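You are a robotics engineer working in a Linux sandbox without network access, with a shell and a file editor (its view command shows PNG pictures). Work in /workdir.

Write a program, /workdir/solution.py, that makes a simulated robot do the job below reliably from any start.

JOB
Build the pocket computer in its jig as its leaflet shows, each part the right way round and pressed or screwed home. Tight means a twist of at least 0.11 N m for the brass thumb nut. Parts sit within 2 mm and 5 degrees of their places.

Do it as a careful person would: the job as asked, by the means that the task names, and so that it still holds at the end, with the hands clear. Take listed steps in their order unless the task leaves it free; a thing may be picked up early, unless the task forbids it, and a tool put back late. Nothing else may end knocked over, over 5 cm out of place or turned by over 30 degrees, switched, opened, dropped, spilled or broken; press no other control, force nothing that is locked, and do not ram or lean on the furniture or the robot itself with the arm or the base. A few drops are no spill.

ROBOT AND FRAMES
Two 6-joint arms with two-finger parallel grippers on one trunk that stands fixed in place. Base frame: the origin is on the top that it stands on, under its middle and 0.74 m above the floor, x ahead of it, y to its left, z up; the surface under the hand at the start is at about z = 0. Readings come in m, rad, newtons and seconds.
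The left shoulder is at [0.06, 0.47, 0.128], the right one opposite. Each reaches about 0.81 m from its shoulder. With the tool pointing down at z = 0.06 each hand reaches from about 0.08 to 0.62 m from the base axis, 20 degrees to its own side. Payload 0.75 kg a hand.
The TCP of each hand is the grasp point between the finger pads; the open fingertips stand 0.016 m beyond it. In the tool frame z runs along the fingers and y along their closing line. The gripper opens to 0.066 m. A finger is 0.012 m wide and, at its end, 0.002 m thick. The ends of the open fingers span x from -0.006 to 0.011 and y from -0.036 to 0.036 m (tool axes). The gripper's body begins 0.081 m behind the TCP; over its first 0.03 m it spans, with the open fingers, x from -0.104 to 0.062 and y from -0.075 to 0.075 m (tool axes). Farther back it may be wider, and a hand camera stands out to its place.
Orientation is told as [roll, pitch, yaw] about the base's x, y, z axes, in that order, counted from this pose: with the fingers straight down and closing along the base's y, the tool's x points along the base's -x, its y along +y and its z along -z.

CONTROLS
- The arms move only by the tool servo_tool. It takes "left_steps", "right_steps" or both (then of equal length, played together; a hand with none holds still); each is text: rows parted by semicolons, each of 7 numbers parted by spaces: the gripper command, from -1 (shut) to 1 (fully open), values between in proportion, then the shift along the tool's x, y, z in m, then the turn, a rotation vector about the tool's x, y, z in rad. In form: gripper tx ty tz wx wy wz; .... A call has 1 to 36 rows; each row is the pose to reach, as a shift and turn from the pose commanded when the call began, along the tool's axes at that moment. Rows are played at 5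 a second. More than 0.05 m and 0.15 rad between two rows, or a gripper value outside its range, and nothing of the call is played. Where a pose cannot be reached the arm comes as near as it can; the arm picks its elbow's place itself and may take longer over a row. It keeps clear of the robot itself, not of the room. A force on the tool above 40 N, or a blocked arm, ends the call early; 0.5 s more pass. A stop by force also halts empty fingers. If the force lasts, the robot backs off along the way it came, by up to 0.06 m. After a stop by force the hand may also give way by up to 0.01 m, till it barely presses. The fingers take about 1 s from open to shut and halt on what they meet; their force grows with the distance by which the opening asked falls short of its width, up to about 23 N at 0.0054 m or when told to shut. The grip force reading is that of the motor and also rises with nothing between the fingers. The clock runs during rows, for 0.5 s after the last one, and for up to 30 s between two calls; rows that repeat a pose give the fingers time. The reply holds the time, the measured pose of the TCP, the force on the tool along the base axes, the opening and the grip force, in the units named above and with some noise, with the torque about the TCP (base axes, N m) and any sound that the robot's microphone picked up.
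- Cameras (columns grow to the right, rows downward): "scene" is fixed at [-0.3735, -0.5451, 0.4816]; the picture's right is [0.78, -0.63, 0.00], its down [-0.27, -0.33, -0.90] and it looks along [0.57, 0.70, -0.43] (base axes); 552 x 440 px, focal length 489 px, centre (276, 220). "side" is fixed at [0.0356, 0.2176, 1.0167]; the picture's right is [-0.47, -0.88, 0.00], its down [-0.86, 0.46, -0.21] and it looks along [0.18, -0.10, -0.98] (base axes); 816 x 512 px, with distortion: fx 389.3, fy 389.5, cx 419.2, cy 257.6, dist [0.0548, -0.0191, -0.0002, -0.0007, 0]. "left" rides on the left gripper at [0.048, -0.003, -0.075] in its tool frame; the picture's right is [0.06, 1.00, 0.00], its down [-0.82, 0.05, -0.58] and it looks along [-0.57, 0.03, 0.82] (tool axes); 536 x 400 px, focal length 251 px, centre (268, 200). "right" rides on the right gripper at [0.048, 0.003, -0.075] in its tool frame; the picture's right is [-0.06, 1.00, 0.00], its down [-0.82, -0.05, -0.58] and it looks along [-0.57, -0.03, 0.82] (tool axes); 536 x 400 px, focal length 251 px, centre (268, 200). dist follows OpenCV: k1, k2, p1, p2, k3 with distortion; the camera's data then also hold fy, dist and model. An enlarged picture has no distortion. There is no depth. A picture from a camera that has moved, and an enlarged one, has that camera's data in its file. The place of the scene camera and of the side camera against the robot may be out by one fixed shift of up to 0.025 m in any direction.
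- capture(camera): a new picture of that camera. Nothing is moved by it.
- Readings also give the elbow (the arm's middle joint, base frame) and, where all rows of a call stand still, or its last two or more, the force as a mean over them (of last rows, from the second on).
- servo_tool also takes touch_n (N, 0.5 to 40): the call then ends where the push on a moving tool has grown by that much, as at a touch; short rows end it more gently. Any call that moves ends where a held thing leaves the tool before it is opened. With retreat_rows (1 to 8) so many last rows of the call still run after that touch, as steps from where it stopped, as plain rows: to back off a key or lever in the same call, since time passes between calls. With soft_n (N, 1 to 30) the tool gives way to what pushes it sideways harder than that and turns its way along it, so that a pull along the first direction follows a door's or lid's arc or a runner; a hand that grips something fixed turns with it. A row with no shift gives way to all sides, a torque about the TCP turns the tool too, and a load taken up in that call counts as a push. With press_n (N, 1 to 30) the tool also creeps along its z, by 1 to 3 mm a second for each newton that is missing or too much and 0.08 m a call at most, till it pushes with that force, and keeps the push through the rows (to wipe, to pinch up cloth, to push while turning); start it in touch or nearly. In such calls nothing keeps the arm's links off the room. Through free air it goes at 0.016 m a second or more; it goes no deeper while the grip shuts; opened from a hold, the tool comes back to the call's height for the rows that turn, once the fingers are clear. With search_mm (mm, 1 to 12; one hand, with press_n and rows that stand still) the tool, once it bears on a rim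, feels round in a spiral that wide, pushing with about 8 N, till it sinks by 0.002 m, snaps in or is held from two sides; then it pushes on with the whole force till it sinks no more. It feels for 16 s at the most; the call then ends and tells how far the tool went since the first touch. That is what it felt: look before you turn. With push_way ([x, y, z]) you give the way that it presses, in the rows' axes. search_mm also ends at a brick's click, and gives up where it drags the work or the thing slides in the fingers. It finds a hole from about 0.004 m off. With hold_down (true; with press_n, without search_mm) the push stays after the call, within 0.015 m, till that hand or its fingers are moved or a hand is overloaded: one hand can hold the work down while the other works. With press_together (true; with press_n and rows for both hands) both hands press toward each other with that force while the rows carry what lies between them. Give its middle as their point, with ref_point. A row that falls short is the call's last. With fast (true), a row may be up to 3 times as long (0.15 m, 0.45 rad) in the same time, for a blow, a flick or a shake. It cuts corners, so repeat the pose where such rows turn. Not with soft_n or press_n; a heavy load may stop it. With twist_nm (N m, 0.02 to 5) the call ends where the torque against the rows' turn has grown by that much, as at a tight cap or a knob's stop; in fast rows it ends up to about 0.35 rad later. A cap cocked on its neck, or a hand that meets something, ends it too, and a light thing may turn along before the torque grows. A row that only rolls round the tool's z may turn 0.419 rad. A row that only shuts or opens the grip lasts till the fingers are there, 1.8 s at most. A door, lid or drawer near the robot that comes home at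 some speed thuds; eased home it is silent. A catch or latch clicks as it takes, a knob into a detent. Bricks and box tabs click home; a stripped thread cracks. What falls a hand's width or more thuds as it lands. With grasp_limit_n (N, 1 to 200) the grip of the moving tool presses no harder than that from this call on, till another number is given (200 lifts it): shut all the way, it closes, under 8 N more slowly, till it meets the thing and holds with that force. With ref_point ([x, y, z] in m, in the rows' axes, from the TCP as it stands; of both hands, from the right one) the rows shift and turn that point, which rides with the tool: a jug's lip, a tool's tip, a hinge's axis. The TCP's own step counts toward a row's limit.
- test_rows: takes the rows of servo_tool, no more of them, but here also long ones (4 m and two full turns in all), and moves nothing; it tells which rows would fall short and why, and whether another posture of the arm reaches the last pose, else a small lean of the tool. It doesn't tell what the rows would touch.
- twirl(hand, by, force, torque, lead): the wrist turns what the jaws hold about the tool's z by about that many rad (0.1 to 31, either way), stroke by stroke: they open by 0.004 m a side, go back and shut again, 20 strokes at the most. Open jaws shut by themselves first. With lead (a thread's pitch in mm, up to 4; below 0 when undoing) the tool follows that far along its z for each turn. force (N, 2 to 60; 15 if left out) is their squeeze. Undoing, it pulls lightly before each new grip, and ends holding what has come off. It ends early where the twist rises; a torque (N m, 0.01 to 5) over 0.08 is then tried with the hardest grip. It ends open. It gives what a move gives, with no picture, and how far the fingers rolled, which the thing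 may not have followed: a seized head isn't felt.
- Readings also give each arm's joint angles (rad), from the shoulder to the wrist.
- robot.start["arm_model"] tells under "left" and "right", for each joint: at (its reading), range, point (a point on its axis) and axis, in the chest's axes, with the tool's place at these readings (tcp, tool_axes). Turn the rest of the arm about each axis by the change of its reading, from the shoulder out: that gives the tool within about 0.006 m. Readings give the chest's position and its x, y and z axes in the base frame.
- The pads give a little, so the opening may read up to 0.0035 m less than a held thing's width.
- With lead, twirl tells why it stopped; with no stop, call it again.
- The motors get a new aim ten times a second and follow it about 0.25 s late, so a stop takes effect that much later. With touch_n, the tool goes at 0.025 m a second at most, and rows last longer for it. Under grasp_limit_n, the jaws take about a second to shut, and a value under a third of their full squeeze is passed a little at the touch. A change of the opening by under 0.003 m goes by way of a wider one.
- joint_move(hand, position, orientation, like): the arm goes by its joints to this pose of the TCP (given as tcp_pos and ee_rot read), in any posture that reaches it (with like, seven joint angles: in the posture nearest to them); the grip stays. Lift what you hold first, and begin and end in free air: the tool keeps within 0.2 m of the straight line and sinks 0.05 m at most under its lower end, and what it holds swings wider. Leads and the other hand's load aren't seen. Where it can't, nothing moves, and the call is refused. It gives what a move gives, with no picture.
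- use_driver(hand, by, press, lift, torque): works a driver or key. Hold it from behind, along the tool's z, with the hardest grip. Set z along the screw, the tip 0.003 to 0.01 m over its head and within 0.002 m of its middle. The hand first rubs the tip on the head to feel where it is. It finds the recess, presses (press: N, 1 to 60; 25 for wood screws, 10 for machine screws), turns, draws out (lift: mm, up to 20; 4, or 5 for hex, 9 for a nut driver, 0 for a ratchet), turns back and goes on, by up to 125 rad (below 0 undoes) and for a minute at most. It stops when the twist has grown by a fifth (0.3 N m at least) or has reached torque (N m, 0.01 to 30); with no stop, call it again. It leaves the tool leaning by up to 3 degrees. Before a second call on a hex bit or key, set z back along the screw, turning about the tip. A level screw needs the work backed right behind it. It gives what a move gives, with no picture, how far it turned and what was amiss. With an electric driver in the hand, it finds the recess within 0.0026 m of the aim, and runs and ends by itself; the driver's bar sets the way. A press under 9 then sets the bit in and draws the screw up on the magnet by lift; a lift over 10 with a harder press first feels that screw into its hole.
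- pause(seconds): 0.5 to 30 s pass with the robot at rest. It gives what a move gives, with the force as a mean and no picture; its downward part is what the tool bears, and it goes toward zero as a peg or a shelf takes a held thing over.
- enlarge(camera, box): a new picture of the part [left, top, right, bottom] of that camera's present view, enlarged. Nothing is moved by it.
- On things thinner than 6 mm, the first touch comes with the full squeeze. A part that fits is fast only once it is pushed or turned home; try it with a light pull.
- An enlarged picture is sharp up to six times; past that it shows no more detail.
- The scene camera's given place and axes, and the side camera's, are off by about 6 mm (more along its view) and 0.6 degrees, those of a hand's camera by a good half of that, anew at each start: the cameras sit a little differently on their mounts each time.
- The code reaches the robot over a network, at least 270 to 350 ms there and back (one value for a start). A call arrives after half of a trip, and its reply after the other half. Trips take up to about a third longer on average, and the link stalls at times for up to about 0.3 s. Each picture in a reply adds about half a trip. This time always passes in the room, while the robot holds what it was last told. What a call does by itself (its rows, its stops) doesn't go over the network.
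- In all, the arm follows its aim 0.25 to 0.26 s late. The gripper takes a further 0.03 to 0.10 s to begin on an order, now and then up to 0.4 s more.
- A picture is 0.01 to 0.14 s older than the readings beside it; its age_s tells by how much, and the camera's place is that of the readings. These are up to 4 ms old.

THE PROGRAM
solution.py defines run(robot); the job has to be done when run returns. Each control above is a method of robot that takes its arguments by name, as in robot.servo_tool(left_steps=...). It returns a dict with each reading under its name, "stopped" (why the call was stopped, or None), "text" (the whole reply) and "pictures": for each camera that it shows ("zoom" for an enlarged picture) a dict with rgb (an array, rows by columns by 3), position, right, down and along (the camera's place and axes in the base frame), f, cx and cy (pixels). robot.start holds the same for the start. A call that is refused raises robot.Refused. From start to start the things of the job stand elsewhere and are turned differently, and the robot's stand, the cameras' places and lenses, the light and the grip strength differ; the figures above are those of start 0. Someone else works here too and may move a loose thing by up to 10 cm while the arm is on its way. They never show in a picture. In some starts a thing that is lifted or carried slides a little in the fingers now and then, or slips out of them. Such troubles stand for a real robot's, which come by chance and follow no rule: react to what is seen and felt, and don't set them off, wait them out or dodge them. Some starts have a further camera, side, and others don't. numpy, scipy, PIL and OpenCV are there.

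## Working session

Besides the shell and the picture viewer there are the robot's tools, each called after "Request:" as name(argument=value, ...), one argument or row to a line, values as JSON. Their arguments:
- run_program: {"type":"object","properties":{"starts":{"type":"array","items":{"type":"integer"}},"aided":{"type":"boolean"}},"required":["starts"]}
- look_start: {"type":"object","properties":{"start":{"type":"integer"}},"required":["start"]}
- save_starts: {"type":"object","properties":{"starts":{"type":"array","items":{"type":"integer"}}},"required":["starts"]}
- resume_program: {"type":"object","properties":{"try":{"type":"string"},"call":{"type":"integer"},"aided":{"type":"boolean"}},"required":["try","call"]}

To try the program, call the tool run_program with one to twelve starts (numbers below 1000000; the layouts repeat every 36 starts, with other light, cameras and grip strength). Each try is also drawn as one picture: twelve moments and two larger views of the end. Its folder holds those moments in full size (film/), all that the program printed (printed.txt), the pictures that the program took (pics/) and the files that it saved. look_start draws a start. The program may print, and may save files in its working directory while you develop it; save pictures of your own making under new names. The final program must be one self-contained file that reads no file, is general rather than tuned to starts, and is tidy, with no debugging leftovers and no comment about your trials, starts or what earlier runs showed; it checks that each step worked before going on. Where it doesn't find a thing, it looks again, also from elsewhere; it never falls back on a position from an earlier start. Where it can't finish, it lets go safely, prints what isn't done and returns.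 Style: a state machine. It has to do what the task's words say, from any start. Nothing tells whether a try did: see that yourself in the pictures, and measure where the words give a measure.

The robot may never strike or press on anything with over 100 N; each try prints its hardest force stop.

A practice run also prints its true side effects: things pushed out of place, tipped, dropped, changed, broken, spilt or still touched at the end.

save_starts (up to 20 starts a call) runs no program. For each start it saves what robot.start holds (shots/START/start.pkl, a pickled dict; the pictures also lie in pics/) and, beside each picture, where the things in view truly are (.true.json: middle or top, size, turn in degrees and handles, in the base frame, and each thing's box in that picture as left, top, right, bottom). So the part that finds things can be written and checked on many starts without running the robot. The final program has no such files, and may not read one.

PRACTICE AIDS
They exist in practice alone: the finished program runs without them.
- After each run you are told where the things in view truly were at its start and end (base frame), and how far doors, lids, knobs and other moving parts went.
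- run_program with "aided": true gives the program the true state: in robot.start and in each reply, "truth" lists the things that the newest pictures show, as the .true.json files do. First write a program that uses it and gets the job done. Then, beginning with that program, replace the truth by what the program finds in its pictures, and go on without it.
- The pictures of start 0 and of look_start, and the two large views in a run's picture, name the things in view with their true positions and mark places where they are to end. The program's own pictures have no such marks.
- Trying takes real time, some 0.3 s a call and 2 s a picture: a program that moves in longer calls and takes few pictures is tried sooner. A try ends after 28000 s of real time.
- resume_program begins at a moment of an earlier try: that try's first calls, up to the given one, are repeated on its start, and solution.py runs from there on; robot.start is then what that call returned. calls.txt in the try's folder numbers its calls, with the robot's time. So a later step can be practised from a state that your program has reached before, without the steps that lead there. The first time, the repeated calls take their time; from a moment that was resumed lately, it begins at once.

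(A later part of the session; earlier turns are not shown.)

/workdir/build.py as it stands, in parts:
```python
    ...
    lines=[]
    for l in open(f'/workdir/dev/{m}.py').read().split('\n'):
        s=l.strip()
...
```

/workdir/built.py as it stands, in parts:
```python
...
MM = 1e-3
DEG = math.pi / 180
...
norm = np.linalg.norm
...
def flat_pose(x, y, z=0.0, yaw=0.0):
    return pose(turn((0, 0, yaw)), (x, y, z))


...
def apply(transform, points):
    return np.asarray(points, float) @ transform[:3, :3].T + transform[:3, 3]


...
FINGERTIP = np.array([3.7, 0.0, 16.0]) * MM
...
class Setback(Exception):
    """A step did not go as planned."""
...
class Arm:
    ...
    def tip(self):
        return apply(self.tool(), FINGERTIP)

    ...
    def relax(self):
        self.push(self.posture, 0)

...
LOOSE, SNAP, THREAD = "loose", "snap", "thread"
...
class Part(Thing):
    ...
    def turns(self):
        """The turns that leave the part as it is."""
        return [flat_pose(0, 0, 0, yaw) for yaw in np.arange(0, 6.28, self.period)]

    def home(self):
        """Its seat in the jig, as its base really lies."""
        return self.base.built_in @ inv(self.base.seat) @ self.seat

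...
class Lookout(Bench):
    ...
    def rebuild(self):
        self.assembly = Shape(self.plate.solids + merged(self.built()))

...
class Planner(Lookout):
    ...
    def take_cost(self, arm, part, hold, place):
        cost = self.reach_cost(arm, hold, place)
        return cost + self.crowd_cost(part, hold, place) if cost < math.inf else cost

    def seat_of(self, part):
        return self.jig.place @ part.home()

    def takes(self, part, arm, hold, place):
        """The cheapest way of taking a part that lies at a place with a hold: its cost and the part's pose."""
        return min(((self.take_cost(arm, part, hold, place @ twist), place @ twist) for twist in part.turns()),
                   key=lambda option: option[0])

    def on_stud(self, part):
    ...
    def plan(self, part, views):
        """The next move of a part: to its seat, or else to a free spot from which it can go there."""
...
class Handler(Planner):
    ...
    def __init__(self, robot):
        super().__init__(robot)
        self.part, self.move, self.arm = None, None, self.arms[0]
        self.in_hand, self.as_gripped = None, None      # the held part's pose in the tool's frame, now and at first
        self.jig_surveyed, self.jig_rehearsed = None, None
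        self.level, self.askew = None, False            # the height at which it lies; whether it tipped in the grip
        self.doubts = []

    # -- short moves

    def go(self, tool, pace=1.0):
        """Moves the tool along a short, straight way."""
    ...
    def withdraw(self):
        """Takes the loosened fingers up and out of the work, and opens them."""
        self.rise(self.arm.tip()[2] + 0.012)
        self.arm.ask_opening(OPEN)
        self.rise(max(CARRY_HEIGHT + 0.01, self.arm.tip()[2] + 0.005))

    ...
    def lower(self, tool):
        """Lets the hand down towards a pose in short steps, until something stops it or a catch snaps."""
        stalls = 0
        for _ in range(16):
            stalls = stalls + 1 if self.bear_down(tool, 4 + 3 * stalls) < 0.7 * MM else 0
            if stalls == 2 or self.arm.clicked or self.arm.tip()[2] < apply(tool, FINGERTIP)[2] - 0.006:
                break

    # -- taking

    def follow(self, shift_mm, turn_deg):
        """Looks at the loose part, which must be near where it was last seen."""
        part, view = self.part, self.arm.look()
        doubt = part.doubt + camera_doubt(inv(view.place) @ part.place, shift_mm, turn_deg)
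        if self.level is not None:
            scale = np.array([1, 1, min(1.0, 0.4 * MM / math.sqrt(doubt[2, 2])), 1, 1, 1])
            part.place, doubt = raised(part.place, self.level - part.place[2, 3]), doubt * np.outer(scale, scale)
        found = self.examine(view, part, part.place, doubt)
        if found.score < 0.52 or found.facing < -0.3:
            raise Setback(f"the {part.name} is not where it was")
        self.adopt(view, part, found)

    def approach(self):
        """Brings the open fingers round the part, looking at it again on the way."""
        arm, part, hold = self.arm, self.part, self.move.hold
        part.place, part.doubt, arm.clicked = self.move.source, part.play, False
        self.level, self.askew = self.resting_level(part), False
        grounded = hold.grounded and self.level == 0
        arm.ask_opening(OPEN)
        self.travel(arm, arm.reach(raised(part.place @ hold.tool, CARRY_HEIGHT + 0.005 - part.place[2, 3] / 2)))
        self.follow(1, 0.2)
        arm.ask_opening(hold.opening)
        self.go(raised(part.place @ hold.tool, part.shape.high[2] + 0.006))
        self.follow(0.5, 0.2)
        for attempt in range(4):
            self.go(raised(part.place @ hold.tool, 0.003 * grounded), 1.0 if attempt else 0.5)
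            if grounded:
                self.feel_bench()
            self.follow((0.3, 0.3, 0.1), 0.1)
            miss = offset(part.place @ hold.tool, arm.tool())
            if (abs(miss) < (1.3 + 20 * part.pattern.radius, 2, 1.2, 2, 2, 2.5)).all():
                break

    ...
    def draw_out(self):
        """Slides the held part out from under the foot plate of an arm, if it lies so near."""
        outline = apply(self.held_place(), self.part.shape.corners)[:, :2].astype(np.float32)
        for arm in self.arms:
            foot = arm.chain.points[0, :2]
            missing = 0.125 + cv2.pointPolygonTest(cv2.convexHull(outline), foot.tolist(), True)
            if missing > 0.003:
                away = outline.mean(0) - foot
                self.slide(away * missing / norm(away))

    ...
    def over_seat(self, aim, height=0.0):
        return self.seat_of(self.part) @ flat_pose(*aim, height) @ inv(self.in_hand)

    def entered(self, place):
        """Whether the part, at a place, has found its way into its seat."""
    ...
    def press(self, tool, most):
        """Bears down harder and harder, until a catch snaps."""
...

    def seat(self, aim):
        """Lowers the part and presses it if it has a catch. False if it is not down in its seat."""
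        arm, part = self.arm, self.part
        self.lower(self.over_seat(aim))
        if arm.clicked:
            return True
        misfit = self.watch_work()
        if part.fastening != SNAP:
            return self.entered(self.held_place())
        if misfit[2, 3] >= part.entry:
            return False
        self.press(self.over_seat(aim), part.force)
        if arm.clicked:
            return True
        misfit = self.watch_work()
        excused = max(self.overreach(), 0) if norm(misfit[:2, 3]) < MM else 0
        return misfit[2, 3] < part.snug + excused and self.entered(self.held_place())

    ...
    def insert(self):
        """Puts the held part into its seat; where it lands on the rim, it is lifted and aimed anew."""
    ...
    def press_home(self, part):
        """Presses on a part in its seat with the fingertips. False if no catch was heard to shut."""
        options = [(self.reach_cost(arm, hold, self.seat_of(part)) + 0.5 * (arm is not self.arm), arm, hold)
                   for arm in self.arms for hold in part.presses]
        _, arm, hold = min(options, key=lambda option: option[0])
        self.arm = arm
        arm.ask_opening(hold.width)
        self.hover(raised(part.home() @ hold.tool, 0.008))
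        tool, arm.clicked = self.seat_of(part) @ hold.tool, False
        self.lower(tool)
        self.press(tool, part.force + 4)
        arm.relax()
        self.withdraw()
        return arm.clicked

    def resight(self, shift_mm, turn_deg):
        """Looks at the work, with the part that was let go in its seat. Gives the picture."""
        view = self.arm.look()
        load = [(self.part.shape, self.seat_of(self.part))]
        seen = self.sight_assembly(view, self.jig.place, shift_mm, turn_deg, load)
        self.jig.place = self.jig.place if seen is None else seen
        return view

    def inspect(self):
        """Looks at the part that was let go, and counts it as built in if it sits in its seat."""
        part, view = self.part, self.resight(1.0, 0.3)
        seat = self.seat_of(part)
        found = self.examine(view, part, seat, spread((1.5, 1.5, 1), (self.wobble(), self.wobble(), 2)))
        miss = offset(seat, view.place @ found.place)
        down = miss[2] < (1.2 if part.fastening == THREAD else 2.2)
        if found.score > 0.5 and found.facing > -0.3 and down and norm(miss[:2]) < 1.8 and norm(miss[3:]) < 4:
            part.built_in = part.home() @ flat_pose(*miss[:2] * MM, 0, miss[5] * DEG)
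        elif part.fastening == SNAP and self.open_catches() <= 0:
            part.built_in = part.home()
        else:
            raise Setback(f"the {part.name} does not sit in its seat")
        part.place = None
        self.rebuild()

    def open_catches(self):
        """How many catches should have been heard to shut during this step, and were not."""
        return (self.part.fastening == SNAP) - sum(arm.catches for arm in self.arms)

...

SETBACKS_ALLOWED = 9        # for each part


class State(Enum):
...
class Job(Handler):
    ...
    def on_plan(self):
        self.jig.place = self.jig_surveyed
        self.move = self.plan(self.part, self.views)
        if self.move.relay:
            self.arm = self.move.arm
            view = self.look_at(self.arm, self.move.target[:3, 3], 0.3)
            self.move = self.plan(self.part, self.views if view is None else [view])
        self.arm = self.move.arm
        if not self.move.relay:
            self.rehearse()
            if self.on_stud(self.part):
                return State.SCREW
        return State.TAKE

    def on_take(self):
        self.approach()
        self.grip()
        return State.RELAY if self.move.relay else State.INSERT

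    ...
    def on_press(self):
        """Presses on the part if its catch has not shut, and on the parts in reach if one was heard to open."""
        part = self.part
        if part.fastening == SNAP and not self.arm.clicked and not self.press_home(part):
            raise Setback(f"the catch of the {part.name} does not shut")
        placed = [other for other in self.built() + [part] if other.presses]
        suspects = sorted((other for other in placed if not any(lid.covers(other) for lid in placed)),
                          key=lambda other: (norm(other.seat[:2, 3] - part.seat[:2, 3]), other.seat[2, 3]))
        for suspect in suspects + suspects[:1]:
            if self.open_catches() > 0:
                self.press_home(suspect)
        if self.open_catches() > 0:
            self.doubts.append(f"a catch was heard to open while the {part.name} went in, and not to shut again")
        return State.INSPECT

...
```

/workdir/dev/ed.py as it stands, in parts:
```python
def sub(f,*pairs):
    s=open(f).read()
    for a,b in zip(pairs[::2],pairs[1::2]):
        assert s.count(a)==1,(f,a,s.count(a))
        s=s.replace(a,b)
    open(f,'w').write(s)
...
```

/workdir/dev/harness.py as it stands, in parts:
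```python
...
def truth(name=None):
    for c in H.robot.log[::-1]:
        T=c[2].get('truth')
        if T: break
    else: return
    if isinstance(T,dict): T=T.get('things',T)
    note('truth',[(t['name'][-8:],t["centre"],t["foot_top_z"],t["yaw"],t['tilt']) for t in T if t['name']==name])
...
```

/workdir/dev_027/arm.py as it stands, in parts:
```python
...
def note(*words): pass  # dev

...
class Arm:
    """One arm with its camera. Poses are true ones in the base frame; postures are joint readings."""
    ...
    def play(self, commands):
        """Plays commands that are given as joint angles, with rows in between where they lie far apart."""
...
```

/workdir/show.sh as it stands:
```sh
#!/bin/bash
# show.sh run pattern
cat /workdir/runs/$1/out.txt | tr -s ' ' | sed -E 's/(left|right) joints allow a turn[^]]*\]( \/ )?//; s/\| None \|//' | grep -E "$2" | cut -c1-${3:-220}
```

```bash
cd /workdir; cat > /tmp/e1.py <<'EOF'
import sys; sys.path.insert(0,'/workdir/dev')
from ed import *
H='/workdir/dev/handling.py'; J='/workdir/dev/job.py'; P='/workdir/dev/planner.py'
sub(H,
'''    def seat(self, aim):
        """Lowers the part and presses it if it has a catch. False if it is not down in its seat."""
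        arm, part = self.arm, self.part
        self.lower(self.over_seat(aim))
        if arm.clicked:
            return True
''','''    def caught(self):
        """Whether a catch was heard to shut. If not, the push is eased, as none is heard while a picture is taken."""
        if self.part.fastening == SNAP and not self.arm.clicked:
            self.arm.relax()
        return self.arm.clicked

    def seat(self, aim):
        """Lowers the part and presses it if it has a catch. False if it is not down in its seat."""
        part = self.part
        self.lower(self.over_seat(aim))
        if self.caught():
            return True
''',
'''        self.press(self.over_seat(aim), part.force)
        if arm.clicked:
            return True
''','''        self.press(self.over_seat(aim), part.force)
        if self.caught():
            return True
''',
'''        """Presses on a part in its seat with the fingertips. False if no catch was heard to shut."""''',
'''        """Presses on a part in its seat with the fingertips. Gives how far it is then felt to stand above it."""''',
'''        self.press(tool, part.force + 4)
        arm.relax()
        self.withdraw()
        return arm.clicked
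''','''        self.press(tool, part.force + 4)
        height = arm.tip()[2] - apply(tool, FINGERTIP)[2]
        arm.relax()
        self.withdraw()
        return height

    def shut_catch(self):
        """Presses the part home. As a click can go unheard, it also counts if touch and sight find the part down."""
        self.pressings += 1
        height = self.press_home(self.part)
        if not self.arm.clicked:
            note("UNHEARD", height / MM)
            if height > 1.2 * MM or self.sight_in_seat() is None:
                raise Setback(f"the catch of the {self.part.name} does not shut")
            self.arm.catches += 1
''',
'''    def inspect(self):
        """Looks at the part that was let go, and counts it as built in if it sits in its seat."""
        part, view = self.part, self.resight(1.0, 0.3)
''','''    def sight_in_seat(self):
        """Looks at the part that was let go. Gives its place in the jig; None if it is not seen to sit in its seat."""
        part, view = self.part, self.resight(1.0, 0.3)
''',
'''            part.built_in = part.home() @ flat_pose(*miss[:2] * MM, 0, miss[5] * DEG)
        elif part.fastening == SNAP and self.open_catches() <= 0:
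            part.built_in = part.home()
        else:
            raise Setback(f"the {part.name} does not sit in its seat")
        part.place = None
        self.rebuild()
''','''            return part.home() @ flat_pose(*miss[:2] * MM, 0, miss[5] * DEG)
        return None

    def inspect(self):
        """Counts the part as built in if it is seen in its seat, or if its catch was heard to hold it there."""
        part, seen = self.part, self.sight_in_seat()
        if seen is None and not (part.fastening == SNAP and self.open_catches() <= 0):
            raise Setback(f"the {part.name} does not sit in its seat")
        part.built_in, part.place = part.home() if seen is None else seen, None
        self.rebuild()
''',
'''        part.place, part.doubt, arm.clicked = self.move.source, part.play, False
''','''        part.place, part.doubt = self.move.source, part.play
''',
'''        self.doubts = []

''','''        self.pressings = 0                              # of the part with the fingertips, since it was last taken
        self.doubts = []

''',
'''    # -- taking

''','''    # -- taking

    def begin_afresh(self):
        """Forgets the clicks and the pressing of an earlier attempt."""
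        self.pressings = 0
        for arm in self.arms:
            arm.clicked = False

''')
sub(J,
'''        for arm in self.arms:
            arm.catches = 0
''','''        self.begin_afresh()
        for arm in self.arms:
            arm.catches = 0
''',
'''        self.jig.place = self.jig_surveyed
        self.move = self.plan(self.part, self.views)
''','''        self.jig.place = self.jig_surveyed
        if self.part.fastening == SNAP and self.pressings < PRESSINGS_ALLOWED and self.entered(self.part.place):
            return State.PRESS
        self.move = self.plan(self.part, self.views)
''',
'''    def on_take(self):
''','''    def on_take(self):
        self.begin_afresh()
''',
'''        if part.fastening == SNAP and not self.arm.clicked and not self.press_home(part):
            raise Setback(f"the catch of the {part.name} does not shut")
''','''        if part.fastening == SNAP and (self.pressings or not any(arm.clicked for arm in self.arms)):
            self.shut_catch()
''',
'''SETBACKS_ALLOWED = 9        # for each part
''','''SETBACKS_ALLOWED = 9        # for each part
PRESSINGS_ALLOWED = 3       # of a part that lies in its seat, before it is taken out and put in anew
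''')
sub(P,
'''        return min(((self.take_cost(arm, part, hold, place @ twist), place @ twist) for twist in part.turns()),
                   key=lambda option: option[0])
''','''        poses, seat = [place @ twist for twist in part.turns()], self.seat_of(part)
        if norm(place[:3, 3] - seat[:3, 3]) < 0.01:     # so deep in the work, it must not be turned
            poses = [max(poses, key=lambda each: each[:3, 0] @ seat[:3, 0])]
        return min(((self.take_cost(arm, part, hold, each), each) for each in poses), key=lambda option: option[0])
''')
EOF
python /tmp/e1.py && python build.py && wc -l built.py
```

```text
/workdir/built.py 2227 lines; longest 120 over 120: 0
2226 built.py
```

```bash
cd /workdir; cat > /tmp/e2.py <<'EOF'
import sys; sys.path.insert(0,'/workdir/dev')
from ed import *
H='/workdir/dev/handling.py'; J='/workdir/dev/job.py'
sub(H,'''        self.pressings += 1
''','')
sub(J,'''        if part.fastening == SNAP and (self.pressings or not any(arm.clicked for arm in self.arms)):
''','''        self.pressings += 1
        if part.fastening == SNAP and not any(arm.clicked for arm in self.arms):
''')
EOF
python /tmp/e2.py; cat dev/bench.py; cat dev/mc.py dev/mc2.py dev/p1.py
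```

```text
from finder import *

# ---------------------------------------------------------------------------- the bench

HAND_SPHERES = np.array([(0, y, -88, 30) for y in (-55, -27, 0, 27, 55)] + [
    (48, 0, -82, 18), (-80, 0, -108, 32), (-45, 0, -112, 26), (0, 0, -135, 35), (0, 0, -185, 40)]) * MM
FINGER_SPHERES = np.array([(2, 18, -48, 26), (3, 9, -14, 15), (4, 3, 9, 7)]) * MM
GUARD_SPHERES = np.array([(0, -41, -41, 144), (0, 41, -41, 144), (-66, 0, -98, 131), (-7, 0, -150, 196)]) * MM
MAST = [((0, 0, 0), (0, 0, 0.02), 0.044), ((0, 0, 0.02), (0, 0, 0.07), 0.034), ((0, 0, 0.08), (-0.17, 0, 0.55), 0.021)]
# Boxes round the bench's other gear, in the jig's frame.
NEIGHBOURS = np.array([[(437, 95, 0), (600, 215, 42)], [(437, 160, 0), (600, 215, 78)],
                       [(490, 235, 0), (900, 430, 270)], [(-900, 55, 0), (-530, 300, 270)]]) * MM
SIGHT_LINE = np.array([-0.24, 0.0, 0.97])       # in the tool's frame: the camera's clear view past the fingers
ARM_ERRORS = np.r_[np.array([1.8, 0.5, 0.5, 3.5, 2.5, 2.0]) * DEG, [4 * MM] * 3, [0.3 * DEG] * 3, [2 * MM] * 3]


def upright(x, y, z, yaw=0.0):
    """The tool's pose with the fingers straight down."""
    return flat_pose(x, y, z, yaw) @ pose(TOOL_DOWN)


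def raised(place, height):
    return pose(None, UP * height) @ place


def camera_doubt(place, shift_mm, turn_deg):
    """Covariance of a thing's pose in a camera's frame that comes from not knowing the camera's pose."""
    carry = adjoint(inv(place))
    return carry @ spread(shift_mm, turn_deg) @ carry.T


def segment_distance(points, start, end):
    start, way = np.array(start), np.subtract(end, start)
    return norm(points - start - np.clip((points - start) @ way / (way @ way), 0, 1)[:, None] * way, axis=1)


class Thing:
    """Something on the bench; `period` is the turn after which it looks the same."""

    def __init__(self, name, shape, period=2 * math.pi):
        self.name, self.shape, self.period = name, shape, period
        self.pattern = Pattern(shape, period)
        self.place = None


class Bench:
    """What is known of the workplace, and safe motion and seeing within it."""

    def __init__(self, robot):
        self.arms = [Arm(robot, "left"), Arm(robot, "right")]
        self.jig = Thing("jig", Shape(jig_shape().solids + shell_shape().solids))
        self.leaflet = Thing("leaflet", leaflet_shape())
        self.sightings, self.finger_fits = [], []

    # -- moving safely

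    def clearance(self, arm, posture, opening=OPEN, load=None, floor=-1.0):
        """How far a hand and the points that it carries are from anything tall and from the robot's own guard."""
        tool, joints, _ = arm.chain.forward(posture + arm.errors[:6])
        fingers = FINGER_SPHERES + (0, opening / 2, 0, 0)
        spheres = np.vstack([HAND_SPHERES, fingers, fingers * (1, -1, 1, 1)])
        if load is not None:
            spheres = np.vstack([spheres, np.c_[load, np.zeros(len(load))]])
        centres, foot = apply(tool, spheres[:, :3]), joints[1] * (1, 1, 0)
        rods = MAST + [(foot, joints[1], 0.07), (joints[1], joints[2], 0.03)]
        gaps = [segment_distance(centres, start, end) - radius for start, end, radius in rods]
        gaps.append(np.maximum(norm(centres[:, :2] - foot[:2], axis=1) - 0.105, centres[:, 2] - 0.03))
        gaps.append(centres[:, 2] - floor)
        guard = norm(apply(tool, GUARD_SPHERES[:, :3]) - foot - 0.034 * UP, axis=1) - GUARD_SPHERES[:, 3]
        if self.jig.place is not None:
            points = apply(inv(self.jig.place), centres)
            gaps += [norm(points - np.clip(points, low, high), axis=1) for low, high in NEIGHBOURS]
        if self.leaflet.place is None:
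            gaps.append(np.maximum((0.44 - centres[:, 0]) * 0.866 + centres[:, 2] * 0.5, centres[:, 2] - 0.27))
        else:
            x, y, z = apply(inv(self.leaflet.place), centres).T
            gaps.append(norm(np.maximum([z * 0.5 - y * 0.866, abs(x) - 0.21, z - 0.265, y - 0.2], 0), axis=0))
        return min((np.min(gaps, 0) - spheres[:, 3]).min(), guard.min())

    def route(self, arm, goal, load=None):
        """Postures that lead to a goal over the parts and clear of the mast and the leaflet."""
        start = arm.posture
        height = max(arm.tool()[2, 3], arm.tool(goal)[2, 3], 0.12)
        hub = arm.solve(upright(0.25, 0.22 * arm.side, min(height, 0.24)))
        routes = [[goal], [np.r_[start[:5], goal[5]], goal], [np.r_[goal[:5], start[5]], goal],
                  [np.r_[hub[:5], (start[5] + goal[5]) / 2], goal],
                  [np.r_[hub[:5], start[5]], np.r_[hub[:5], goal[5]], goal]]

        def room(postures):
            return min(self.clearance(arm, posture, arm.opening, load, 0.035) for posture in postures)

        enough = min(0.02, room([start, goal]) - 0.002)
        return max(routes, key=lambda way: min(enough, room(np.vstack(
            [np.linspace(a, b, 14) for a, b in zip([start] + way, way)]))))

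    def travel(self, arm, goal, load=None):
        """Takes a hand to a posture, after moving the other one out of its way."""
        if goal is None:
            raise Blocked(f"a place is out of the {arm.hand} arm's reach")
        other = self.arms[arm is self.arms[0]]
        if other.tool()[1, 3] * other.side < 0.34 and not self.parking(arm, goal):
            self.park(other)
        arm.glide(self.route(arm, goal, load))

    def parking(self, arm, goal):
        return arm.tool(goal)[1, 3] * arm.side > 0.34 and arm.tool(goal)[2, 3] > 0.19

    def park(self, arm):
        goal = arm.solve(upright(0.26, 0.38 * arm.side, 0.2))
        self.travel(arm, goal)

    def viewpoint(self, arm, point, distance, yaw=0.0):
        """A posture from which the camera has a clear view of a point, as nearly from above as it can."""
        outward = point[:2] - arm.chain.points[0, :2]
        axis = np.r_[outward[1], -outward[0], 0] / norm(outward)
        for lean in (0, 12, 24, 36, 48):
            for swing in (0, 30, -30, 60, -60, 90, -90, 135, -135, 180):
                rotation = turn(axis * lean * DEG) @ upright(0, 0, 0, yaw + swing * DEG)[:3, :3]
                posture = arm.solve(pose(rotation, point - rotation @ (arm.mount()[:3, 3] + SIGHT_LINE * distance)))
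                if posture is not None and self.clearance(arm, posture, floor=0.035) > 0.02:
                    return posture
        return None

    def look_at(self, arm, point, distance, yaw=0.0):
        """A picture of a point; None if the arm cannot get a view of it."""
        try:
            self.travel(arm, self.viewpoint(arm, np.array(point, float), distance, yaw))
        except Setback:
            return None
        return arm.look()

    # -- calibration

    def sight_jig(self, arm, view):
        """Fits the jig in a picture and improves the arm's calibration with it. False if it is not there."""
        shape = self.jig.shape
        if any(sighting[0] is arm for sighting in self.sightings):
            guesses = [self.jig.place]
        else:
            matches = self.jig.pattern.matches(view, hidden_pixels(view, [view.fingers]), (0.1, -0.25), (0.4, 0.25), 3)
            guesses = [place @ flat_pose(0, 0, 0, yaw) for _, place in matches for yaw in (0, math.pi)]
        priors = [inv(view.place) @ guess for guess in guesses]
        fits = [fit([view], shape, prior, camera_doubt(prior, 3, 1) + spread((5, 5, 12), 3), [view.fingers])
                for prior in priors]
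        best = max(fits, key=lambda found: found.support, default=None)
        if best is None or best.support < 0.72 or best.count < 120:
            return False
        if self.jig.place is None:
            seen = view.place @ best.place
            self.jig.place = flat_pose(*seen[:2, 3], 0, yaw_of(seen))
        self.sightings.append((arm, view.posture, best))
        self.calibrate()
        return True

    def sight_fingers(self, arm, view):
        """Fits the fingertips in a picture, which tells where the camera sits on the hand."""
        shape, place = view.fingers
        found = fit([view], shape, place, spread(3.5, 0.15))
        if found.support > 0.6:
            self.finger_fits.append((arm, found))

    def calibrate(self):
        """Solves for the errors of both arms and the jig's place from all sightings."""
        prior = np.r_[ARM_ERRORS, ARM_ERRORS, 1, 1, 1] ** -2.0
        for _ in range(4):
            normal = np.diag(prior)
            pull = -prior * np.r_[self.arms[0].errors, self.arms[1].errors, 0, 0, 0]
            terms = []
            for arm, posture, found in self.sightings:
                _, points, axes = arm.chain.forward(posture + arm.errors[:6])
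                tool, to_jig = arm.tool(posture), adjoint(inv(self.jig.place))
                twists = np.c_[np.cross(points + arm.errors[12:], axes), axes].T
                effect = -to_jig @ np.c_[twists, adjoint(tool), np.eye(6, 3)]
                terms.append((arm, effect, np.eye(6)[:, [0, 1, 5]],
                              pose_step(inv(self.jig.place) @ tool @ arm.mount() @ found.place),
                              4 * found.covariance + camera_doubt(found.place, 0.3, 0.08)))
            for arm, found in self.finger_fits:
                terms.append((arm, -np.eye(6, 15, 6), np.zeros((6, 3)), pose_step(arm.mount() @ found.place),
                              4 * found.covariance + spread(0.1, (1, 1, 0.1))))
            for arm, effect, jig_effect, miss, covariance in terms:
                jacobian = np.c_[effect * (arm is self.arms[0]), effect * (arm is self.arms[1]), jig_effect]
                normal += jacobian.T @ inv(covariance) @ jacobian
                pull += jacobian.T @ inv(covariance) @ miss
            change = np.linalg.solve(normal, pull)
            for arm, part in zip(self.arms, (change[:15], change[15:30])):
                arm.errors += part
            self.jig.place = self.jig.place @ flat_pose(change[30], change[31], 0, change[32])

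    def learn_arm(self, arm):
        """Calibrates an arm by looking at the jig from several sides."""
        first = (0.24, 0.04, 0) if self.jig.place is None else self.jig.place[:3, 3]
        for point in (first, (0.2, 0.12, 0), (0.2, -0.12, 0), (0.3, 0.0, 0)):
            view = self.look_at(arm, point, 0.33)
            if view is not None:
                self.sight_fingers(arm, view)
                view.fingers = (view.fingers[0], inv(arm.mount()))
                if self.sight_jig(arm, view):
                    break
        else:
            raise Setback("the jig was not found")
        seen = 0
        for shift, distance, yaw in ((0.12, 0.3, 0), (0.0, 0.21, 80), (0.09, 0.22, 10), (-0.03, 0.2, -80), (0, 0.2, 0)):
            view = self.look_at(arm, self.jig.place[:3, 3] + (0, shift * arm.side, 0), distance, yaw * DEG)
            if view is not None:
                self.sight_fingers(arm, view)
                seen += self.sight_jig(arm, view)
        if seen < 3:
            raise Setback(f"the {arm.hand} camera could not make out the jig")

    def survey(self, arm, attempt=0):
        """Pictures of an arm's half of the bench, from other places at each attempt."""
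        lanes, distance, yaw = (((0.22,), 0.34, 0), ((0.1, 0.32), 0.27, 30), ((0.14, 0.36), 0.3, -60))[attempt % 3]
        points = [(x, lane * arm.side, 0) for way, lane in zip((1, -1), lanes) for x in np.linspace(0, 0.55, 6)[::way]]
        views = [self.look_at(arm, point, distance, yaw * DEG) for point in points]
        return [view for view in views if view is not None]
from d6 import *
import collections
rng=np.random.default_rng(int(sys.argv[1])); out=[]
def poly(shape,place): return cv2.convexHull((apply(place,shape.corners)[:,:2]*1000).astype(np.float32))
for s in map(int,sys.argv[2:]):
    B=truthbench(s)
    if not B.known: continue
    for p in B.parts:
        if p.place is None: continue
        home=p.place; n=0
        for k in range(200):
            if n>=(16 if 'board'==p.name[-5:] and 'main' in p.name else 4): break
            a,d=rng.uniform(0,6.283),rng.uniform(.05,.1); p.place=flat_pose(d*math.cos(a),d*math.sin(a))@home
            mine=poly(p.shape,p.place)
            if any(cv2.intersectConvexConvex(mine,poly(sh,pl))[0]>0 for sh,pl in B.bodies(p)): continue
            if norm(p.place[:2,3])<.05+p.pattern.radius or min(norm(p.place[:2,3]-a.chain.points[0,:2]) for a in B.arms)<.07: continue
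            n+=1; best=math.inf
            for h in sorted(p.holds,key=lambda h:h.cost)+p.spares:
                for arm in B.arms:
                    if norm(p.place[:2,3]-arm.chain.points[0,:2])<.72: best=min(best,B.takes(p,arm,h,p.place)[0]+.3*h.cost)
                if best<3: break
            out.append((s,p.name,p.place,best))
        p.place=home
pickle.dump(out,open(f'/tmp/mc{sys.argv[1]}.pkl','wb'))
from d6 import *
import collections
R=pickle.load(open('/tmp/mc0.pkl','rb'))+pickle.load(open('/tmp/mc1.pkl','rb')); D=collections.defaultdict(list)
for r in R: D[r[1]].append(r)
for k,v in D.items():
    c=np.array([r[3] for r in v]); print(k,len(c),'inf %.1f%%'%(100*np.mean(c==np.inf)),'>7: %.1f%%'%(100*np.mean((c>7)&(c<np.inf))),[(r[0],*np.round(r[2][:2,3],2).tolist(),round(min(norm(r[2][:2,3]-(.06,y)) for y in(-.47,.47)),3)) for r in v if r[3]==np.inf][:14])
from d9 import *
B=loadck('/workdir/runs/'+sys.argv[1],int(sys.argv[2])); part=B.part; print(part.name,part.place[:3,3],yaw_of(part.place)/DEG)
seat=B.seat_of(part)
for arm in B.arms:
    for hold in part.holds+part.spares:
        tool=part.place@hold.tool; q=arm.solve(tool)
        if q is None: continue
        up=arm.solve(raised(tool,.075))
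        room=[B.clearance(arm,e,hold.opening)/MM for e in (q,up) if e is not None]
        print(arm.hand,'spare' if hold in part.spares else 'main',np.round(hold.tool[:3,3]/MM,0),round(yaw_of(hold.tool)/DEG),hold.tilt,'room',np.round(room,1),'take %.1f'%B.take_cost(arm,part,hold,part.place),'end %.1f'%(hold.cost+B.reach_cost(arm,hold,seat)))
```

```bash
cd /workdir; cat dev/models.py; ./show.sh 029_start1029 '.' 190 | head -70
```

```text
from solids import *

# ---------------------------------------------------------------------------- the kit
# Shapes are in mm with z = 0 at their foot. Seen as on the leaflet, x points right and y away.

SIDES = (-1, 1)
QUADRANTS = ((1, 1), (-1, 1), (-1, -1), (1, -1))
STUDS = (-62, 48)


def jig_shape():
    solids = [box(0, 0, 176, 154, 0, 5, "jig", 5)]
    for a in SIDES:
        solids += [box(99 * a, 0, 22, 24, 0, 3.8, "jig"), disc(100 * a, 0, 8.6, 3.8, 6.4, "metal", plain=True)]
    for a, b in QUADRANTS:
        solids += [box(78.6 * a, 59.6 * b, 6, 22, 5, 7.9, "jig"), box(67.6 * a, 67.6 * b, 16, 6, 5, 7.9, "jig")]
    return Shape(solids)


def rack_shape():
    """The cell rack, in the jig's frame."""
    solids = [box(0, 130, 150, 34, 0, 4, "jig", 3), box(0, 130, 196, 24, 0, 3.8, "jig")]
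    solids += [box(x * a, 130 + 10 * b, 4, 2, 4, 8, "jig") for x in (22, 58) for a, b in QUADRANTS]
    return Shape(solids + [disc(87 * a, 130, 8.6, 3.8, 6.4, "metal") for a in SIDES])


def shell_shape():
    """The back shell as it lies in the jig."""
    solids = [box(0, 0, 150, 128, 5, 8.9, "green", 2.5), box(0, -33, 116, 25, 8.9, 10.9, "black")]
    solids += [box(x, -33, 11.2, 14.4, 10.9, 11, "red") for x in (-8.5, 47.5)]
    for a in SIDES:
        solids += [disc(50 * a, 48, 8, 8.9, 12.9, "green"), disc(50 * a, 12, 8, 8.9, 12.9, "green"),
                   disc(50 * a, 48, 3.6, 12.9, 20, "jig", plain=True)]
    for a, b in QUADRANTS:
        solids += [box(x * a, -33 + 11.15 * b, 5.8, 2.8, 10.9, 20.3, "black") for x in (10, 46)]
    for x in (-56, 0, 56):
        solids += [box(x, -33, 5, 13, 10.9, 23, "black", plain=True), box(x, -33, 1.9, 12.3, 23, 26.1, "metal")]
    for x in STUDS:
        solids += [disc(x, 0, 6, 8.9, 25, "green", plain=True), disc(x, 0, 5.1, 25, 39, "metal"),
                   Solid([(x + a, b, 39) for a, b in circle(5.1)], [(x + a, b, 41) for a, b in circle(3.1)], "metal")]
    return Shape(solids)


def board_shape():
    solids = [box(0, 0, 112, 50, 0, 2, "blue", 2), box(0, -22.5, 24, 5, 2, 9.1, "cream"),
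              box(-53, -3, 4.1, 24.1, 2, 2.1, "orange")]
    for x, length in ((-28, 13.7), (0, 15.6), (28, 13.7)):
        solids += [box(x, 20.7, length, 9, 8.8, 9.1, "metal"), box(x, 20.7, length, 9, 2, 8.8, "grille", plain=True)]
    for a in SIDES:
        solids += [box(-28, -3 + 8.33 * a, 40.7, 2.05, 2, 4.7, "cream"), disc(50 * a, 18, 7.4, 2, 2.05, "brass"),
                   box(-28 + 19.33 * a, -3, 2.05, 14.6, 2, 4.7, "cream")]
    outer, inner = circle(21.2)[::2] + (30, -3), circle(17)[::2] + (30, -3)
    return Shape(solids + [prism([outer[k - 1], outer[k], inner[k], inner[k - 1]], 2, 5.5, "black") for k in range(16)])


def processor_shape():
    return Shape([box(0, 0, 44, 30, 3, 4.8, "pcb", 1.5), box(0, 0, 36, 14, 0, 3, "black", plain=True),
                  box(0, 0, 24, 24, 4.8, 7, "pcb", plain=True), box(0, 0, 23.3, 23.3, 7, 7.8, "metal"),
                  box(-20, 0, 4.2, 24.1, 4.8, 4.9, "orange")])


def sink_shape():
    return Shape([box(0, 0, 28, 28, 0, 4, "copper")]
                 + [box(6.25 * a, 6.25 * b, 3, 3, 4, 10, "copper") for a in range(-2, 3) for b in range(-2, 3)])


def speaker_shape():
    return Shape([disc(0, 0, 28, 5, 12, "black"), disc(0, 0, 24, 12, 12.02, "grille"), disc(0, 0, 16, 0, 5, "black")])


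def cell_shape():
    return Shape([rod(-24.5, 15.2, 9, 18, "purple"), rod(15.2, 24, 9, 18, "red")])


def frame_shape():
    solids = [box(0, 0, 140.4, 16, 17.5, 23, "black"), box(68, 0, 12, 12.2, 23, 23.1, "orange")]
    for a in SIDES:
        solids += [box(0, 61.6 * a, 150, 4.8, 0, 23, "black"), box(72.6 * a, 0, 4.8, 118.4, 0, 23, "black")]
    return Shape(solids + [disc(x, 0, 5.9, 23, 23.05, "glass") for x in STUDS])


def nut_shape():
    return Shape([disc(0, 0, 14.9, 2, 11, "brass"), disc(0, 0, 10, 0, 2, "brass", plain=True),
                  disc(0, 0, 5.65, 11, 11.02, "bore")])


def screen_shape():
    return Shape([box(0, 0, 149.5, 55.4, 4, 11, "green", 2.5), box(0, 0, 138, 44, 0, 4, "black", plain=True),
                  box(0, 2, 123.3, 41.8, 11, 11.8, "glass"), box(57.2, -23.6, 10.5, 3.4, 11, 11.1, "orange")])


def keyboard_shape():
    solids = [box(0, 0, 149.5, 55.4, 4, 10.9, "green", 2.5), box(0, 0, 138, 44, 0, 4, "black", plain=True)]
    for row in range(4):
        for column in range(12):
            if (row, column) != (0, 6):
                extra = 11 * ((row, column) == (0, 5))
                x, y = (column - 5.5) * 11 + extra / 2, (row - 1.5) * 11.5
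                rings = [[(x + a * (size + extra) / 2, y + b * size / 2, z) for a, b in QUADRANTS]
                         for size, z in ((9, 10.9), (8.07, 13))]
                solids.append(Solid(*rings, "orange" if (row, column) == (3, 0) else "cream"))
    return Shape(solids)


def leaflet_shape():
    """The leaning leaflet; its foot runs along x."""
    return Shape([Solid(*[[(210 * a, y + 2 * b + 2, z) for a, b in QUADRANTS] for y, z in ((0, 0), (153, 265))],
                        "paper")])


def foot_shape():
    """The plate on which an arm stands; flat parts fit under it."""
    return Shape([disc(0, 0, 210, 6, 20, "black")])


def finger_shape(opening):
    """Both fingers in the tool's frame."""
    solids = []
    for side in SIDES:
        def section(x0, x1, y0, y1, z):
            return [(x, side * (opening / MM / 2 + y), z) for x, y in ((x0, y0), (x1, y0), (x1, y1), (x0, y1))]
        middle = section(-11.1, 14.0, 2.6, 14.6, -12)
        solids += [Solid(section(-1.3, 8.7, -0.1, 1.65, 16), middle, "finger"),
                   Solid(middle, section(-28, 23, 7, 37, -60), "finger", plain=True),
                   Solid(section(0, 27, 5, 36, -36), section(-20, 30, 7, 40, -70), "finger", plain=True)]
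    return Shape(solids)
#0 STATE State.CALIBRATE None 
#52 discover middle frame [0.98 s1.00 n326 l0.96 v0.67 f1.0] [156.13 273.28 -2.15] o001
#52 discover screen unit [0.96 s1.00 n132 l0.91 v0.87 f1.0] [393.22 294.92 -2.13] o002
#52 discover keyboard unit [0.96 s1.00 n207 l0.92 v1.00 f1.0] [ 377.76 -248.05 0.54] o003
#52 discover main board [0.76 s0.92 n74 l0.62 v1.00 f1.0] [ 89.41 -304.54 -1.72] o004
#52 discover processor module [0.95 s1.00 n46 l0.90 v1.00 f1.0] [ 543.11 -225.05 -0.33] o005
#52 discover lithium cell [0.94 s1.00 n40 l0.88 v1.00 f1.0] [132.44 8.4 -0.34] o006
#52 discover lithium cell [0.84 s0.81 n47 l0.86 v1.00 f1.0] [442.2 -61.81 0.98] o007
#52 discover copper heat sink [0.92 s0.88 n26 l0.95 v1.00 f1.0] [287.72 129.2 1.11] o008
#52 discover round speaker [0.98 s1.00 n20 l0.95 v1.00 f1.0] [ 233.44 -147.62 -0.13] o009
#52 discover brass thumb nut [0.90 s0.93 n14 l0.88 v1.00 f1.0] [ 143.77 -225.42 0.14] o010
#52 discover brass thumb nut [0.88 s0.93 n14 l0.83 v1.00 f1.0] [ 308.75 -111.36 0.24] o011
#52 STATE State.NEXT_PART None 
#52 STATE State.PLAN main board 
#54 plan right 30 11.18 True [ 89.41 -304.54 -1.72] [ 66.91 -265.57 -1.72] 
#54 STATE State.TAKE main board 
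#56 follow main board [0.87 s0.90 n308 l0.84 v1.00 f1.0] [ 1.68 0.96 -0.59 -0.01 -0.44 0.29] o012
#58 follow main board [0.84 s0.85 n390 l0.84 v0.88 f1.0] [ 0.2 0.57 -0.59 0.47 0.56 -0.02] o013
#60 push 4 [-0.79 0.93 -3.1 -0.28 -0.73 0.45] F[-1. 2. 3.] Mz -0.08 w60.1 
#61 push 4 [-0.81 0.86 -3.1 -0.27 -0.61 0.35] F[-0. -3. 11.] Mz -0.03 w59.9 
#62 push 7 [-0.94 0.89 -3.06 -0.29 -0.62 0.65] F[ 2. -2. 15.] Mz 0.11 w60.1 
#63 felt 2.25 4.18 
#64 follow main board [0.67 s0.58 n395 l0.77 v0.75 f1.0] [-0.09 0.39 -0.29 0.21 0.28 0.22] o014
#64 take miss [-2.64 1.36 -1.74 -0.18 -0.91 1.04] 
#66 push 4 [-1.01 3.07 -3.2 -0.81 -0.77 0.35] F[ 1. -3. 2.] Mz -0.07 w60.1 
#67 push 4 [-2.14 2.79 -2.27 -0.85 -0.89 0.5 ] F[ 0. -3. 6.] Mz 0.02 w59.7 
#68 push 4 [-2.36 2.62 -2.12 -0.55 -0.51 0.62] F[-1. -5. 13.] Mz 0.05 w59.4 
#69 push 7 [-2.74 2.89 -2.08 -0.46 -0.32 1.21] F[ 1. -5. 19.] Mz 0.03 w59.5 
#70 felt 0.40 4.18 
#71 follow main board [0.70 s0.61 n369 l0.80 v0.75 f1.0] [ 0.1 0.29 -0.22 0.19 0.31 -0.44] o015
#71 take miss [-3.12 4.32 -2.06 -0.21 -0.53 1.04] 
#73 push 4 [-1.59 1.57 -2.74 0. -0.85 0.31] F[ 1. -0. 2.] Mz 0.13 w60.1 
#74 push 4 [-2.15 1.63 -2.15 -0.06 -0.84 0.42] F[ 0. -2. 8.] Mz 0.18 w59.9 
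#75 push 4 [-2.21 1.44 -2.18 -0.16 -0.72 0.42] F[-0. -4. 12.] Mz 0.18 w59.5 
#76 push 7 [-2.43 1.51 -2.18 -0.26 -0.61 0.77] F[ 1. -5. 18.] Mz 0.21 w59.8 
#77 felt 0.64 4.46 
#78 follow main board [0.66 s0.56 n393 l0.79 v0.74 f1.0] [-0.16 -0.36 -0.29 0.24 0.24 0.21] o016
#78 take miss [-3.06 2.8 -2.04 -0.14 -0.74 0.94] 
#80 push 4 [-1.32 2.42 -1.88 -0.78 -1.01 0.54] F[ 1. -1. 3.] Mz 0.08 w60.1 
#81 push 4 [-1.38 2.02 -1.79 -0.71 -0.89 0.45] F[-1. -5. 13.] Mz 0.1 w59.4 
#82 push 7 [-1.44 2.16 -1.81 -0.76 -0.78 0.55] F[ 1. -6. 19.] Mz 0.08 w59.4 
#83 felt 0.81 4.89 
#84 follow main board [0.60 s0.44 n397 l0.81 v0.76 f1.0] [ 0.41 -0.03 -0.18 0.2 0.21 -0.02] o017
#84 take miss [-1.79 3.4 -1.3 -0.6 -0.83 0.67] 
#85 closed 48.90 
#86 gripped main board [0.76 s0.72 n356 l0.81 v0.74 f1.0] [-1.51 3.45 -1.52 -0.17 0.87 0.08] o018
#86 STATE State.RELAY main board 
#91 STATE State.PLAN main board 
#91 plan right 0 0.00 False [ 65.28 -270.41 1.95] [280.84 2.3 12.9 ] 
#94 jig [0.00 s0.98 n474 l0.00 v0.00 f0.0] [ 0.33 -0.12 -0.13 0.18 0.31 0.13] o019
#94 base back shell [0.00 s0.98 n311 l0.00 v0.00 f0.0] [ 0.01 -0.01 0. -0. 0. 0.01] o020
#94 STATE State.TAKE main board 
#97 follow main board [0.06 s0.02 n358 l0.20 v0.94 f1.0] [-3.49 -0.57 -0.01 -0.01 0.01 0.8 ] o021
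#97 SETBACK the main board is not where it was 
#97 STATE State.RECOVER main board 
#97 truth [('in board', [0.086, -0.364, 0.005], [0.0, 0.009], 160.0, 0)] 
#101 STATE State.FIND main board 
#103 discover main board [0.20 s0.12 n56 l0.39 v1.00 f0.0] [ 381.02 -441.82 -0.88] o022
#103 discover main board [0.11 s0.07 n248 l0.19 v1.00 f0.0] [ 66.08 -293.88 3.55] o023
#105 discover main board [0.23 s0.16 n55 l0.40 v1.00 f0.0] [ 339.64 -439.42 -0.45] o024
#105 discover main board [0.20 s0.16 n142 l0.29 v0.98 f0.0] [ 47.6 -332.34 2.82] o025
#108 discover main board [0.21 s0.16 n187 l0.35 v0.97 f0.0] [ 44.26 -325.33 0.95] o026
#108 discover main board [0.19 s0.13 n172 l0.35 v0.97 f0.0] [ 43.23 -323.01 6.07] o027
#108 STATE State.SURVEY main board 
#157 discover middle frame [0.93 s0.96 n357 l0.91 v0.76 f1.0] [153.87 273.79 -1.78] o028
#157 discover screen unit [0.97 s0.99 n135 l0.94 v0.75 f1.0] [390.96 293.98 -2.32] o029
#157 discover keyboard unit [0.96 s0.98 n344 l0.93 v1.00 f1.0] [ 378.76 -247.71 -1.9 ] o030
#157 discover main board [0.79 s0.81 n156 l0.77 v0.74 f1.0] [ 92.37 -360.8 -0.74] o031
#157 discover processor module [0.97 s1.00 n73 l0.95 v0.98 f1.0] [ 544. -224.55 -1.79] o032
#157 discover lithium cell [0.97 s1.00 n47 l0.95 v1.00 f1.0] [128.7 6.22 -2.37] o033
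```

```bash
cd /workdir; cat > dev/sol_deaf.py <<'EOF'
import sys; sys.path.insert(0,'/workdir/dev')
from harness import *
import arm as armmod
class D: deaf=True
_listen=Arm.listen
def listen(self,reply):
    if D.deaf and 'snap' in str(reply.get('heard')) and 'pop' not in str(reply.get('heard')):
        D.deaf=False; note('DEAF to',reply.get('heard')); return
    _listen(self,reply)
Arm.listen=listen
class X(Job):
    def on_next_part(self):
        D.deaf=True; return super().on_next_part()
    def watch_work(self):
        r=super().watch_work(); truth(self.part.name); return r
    def inspect(self):
        try: super().inspect()
        finally: truth(self.part.name)
    def on_recover(self):
        if self.part: truth(self.part.name)
        return super().on_recover()
def run(robot): play(robot,X)
EOF
cp dev/sol_deaf.py solution.py; python build.py; python -c "import solution"
```

```text
/workdir/built.py 2227 lines; longest 120 over 120: 0
```

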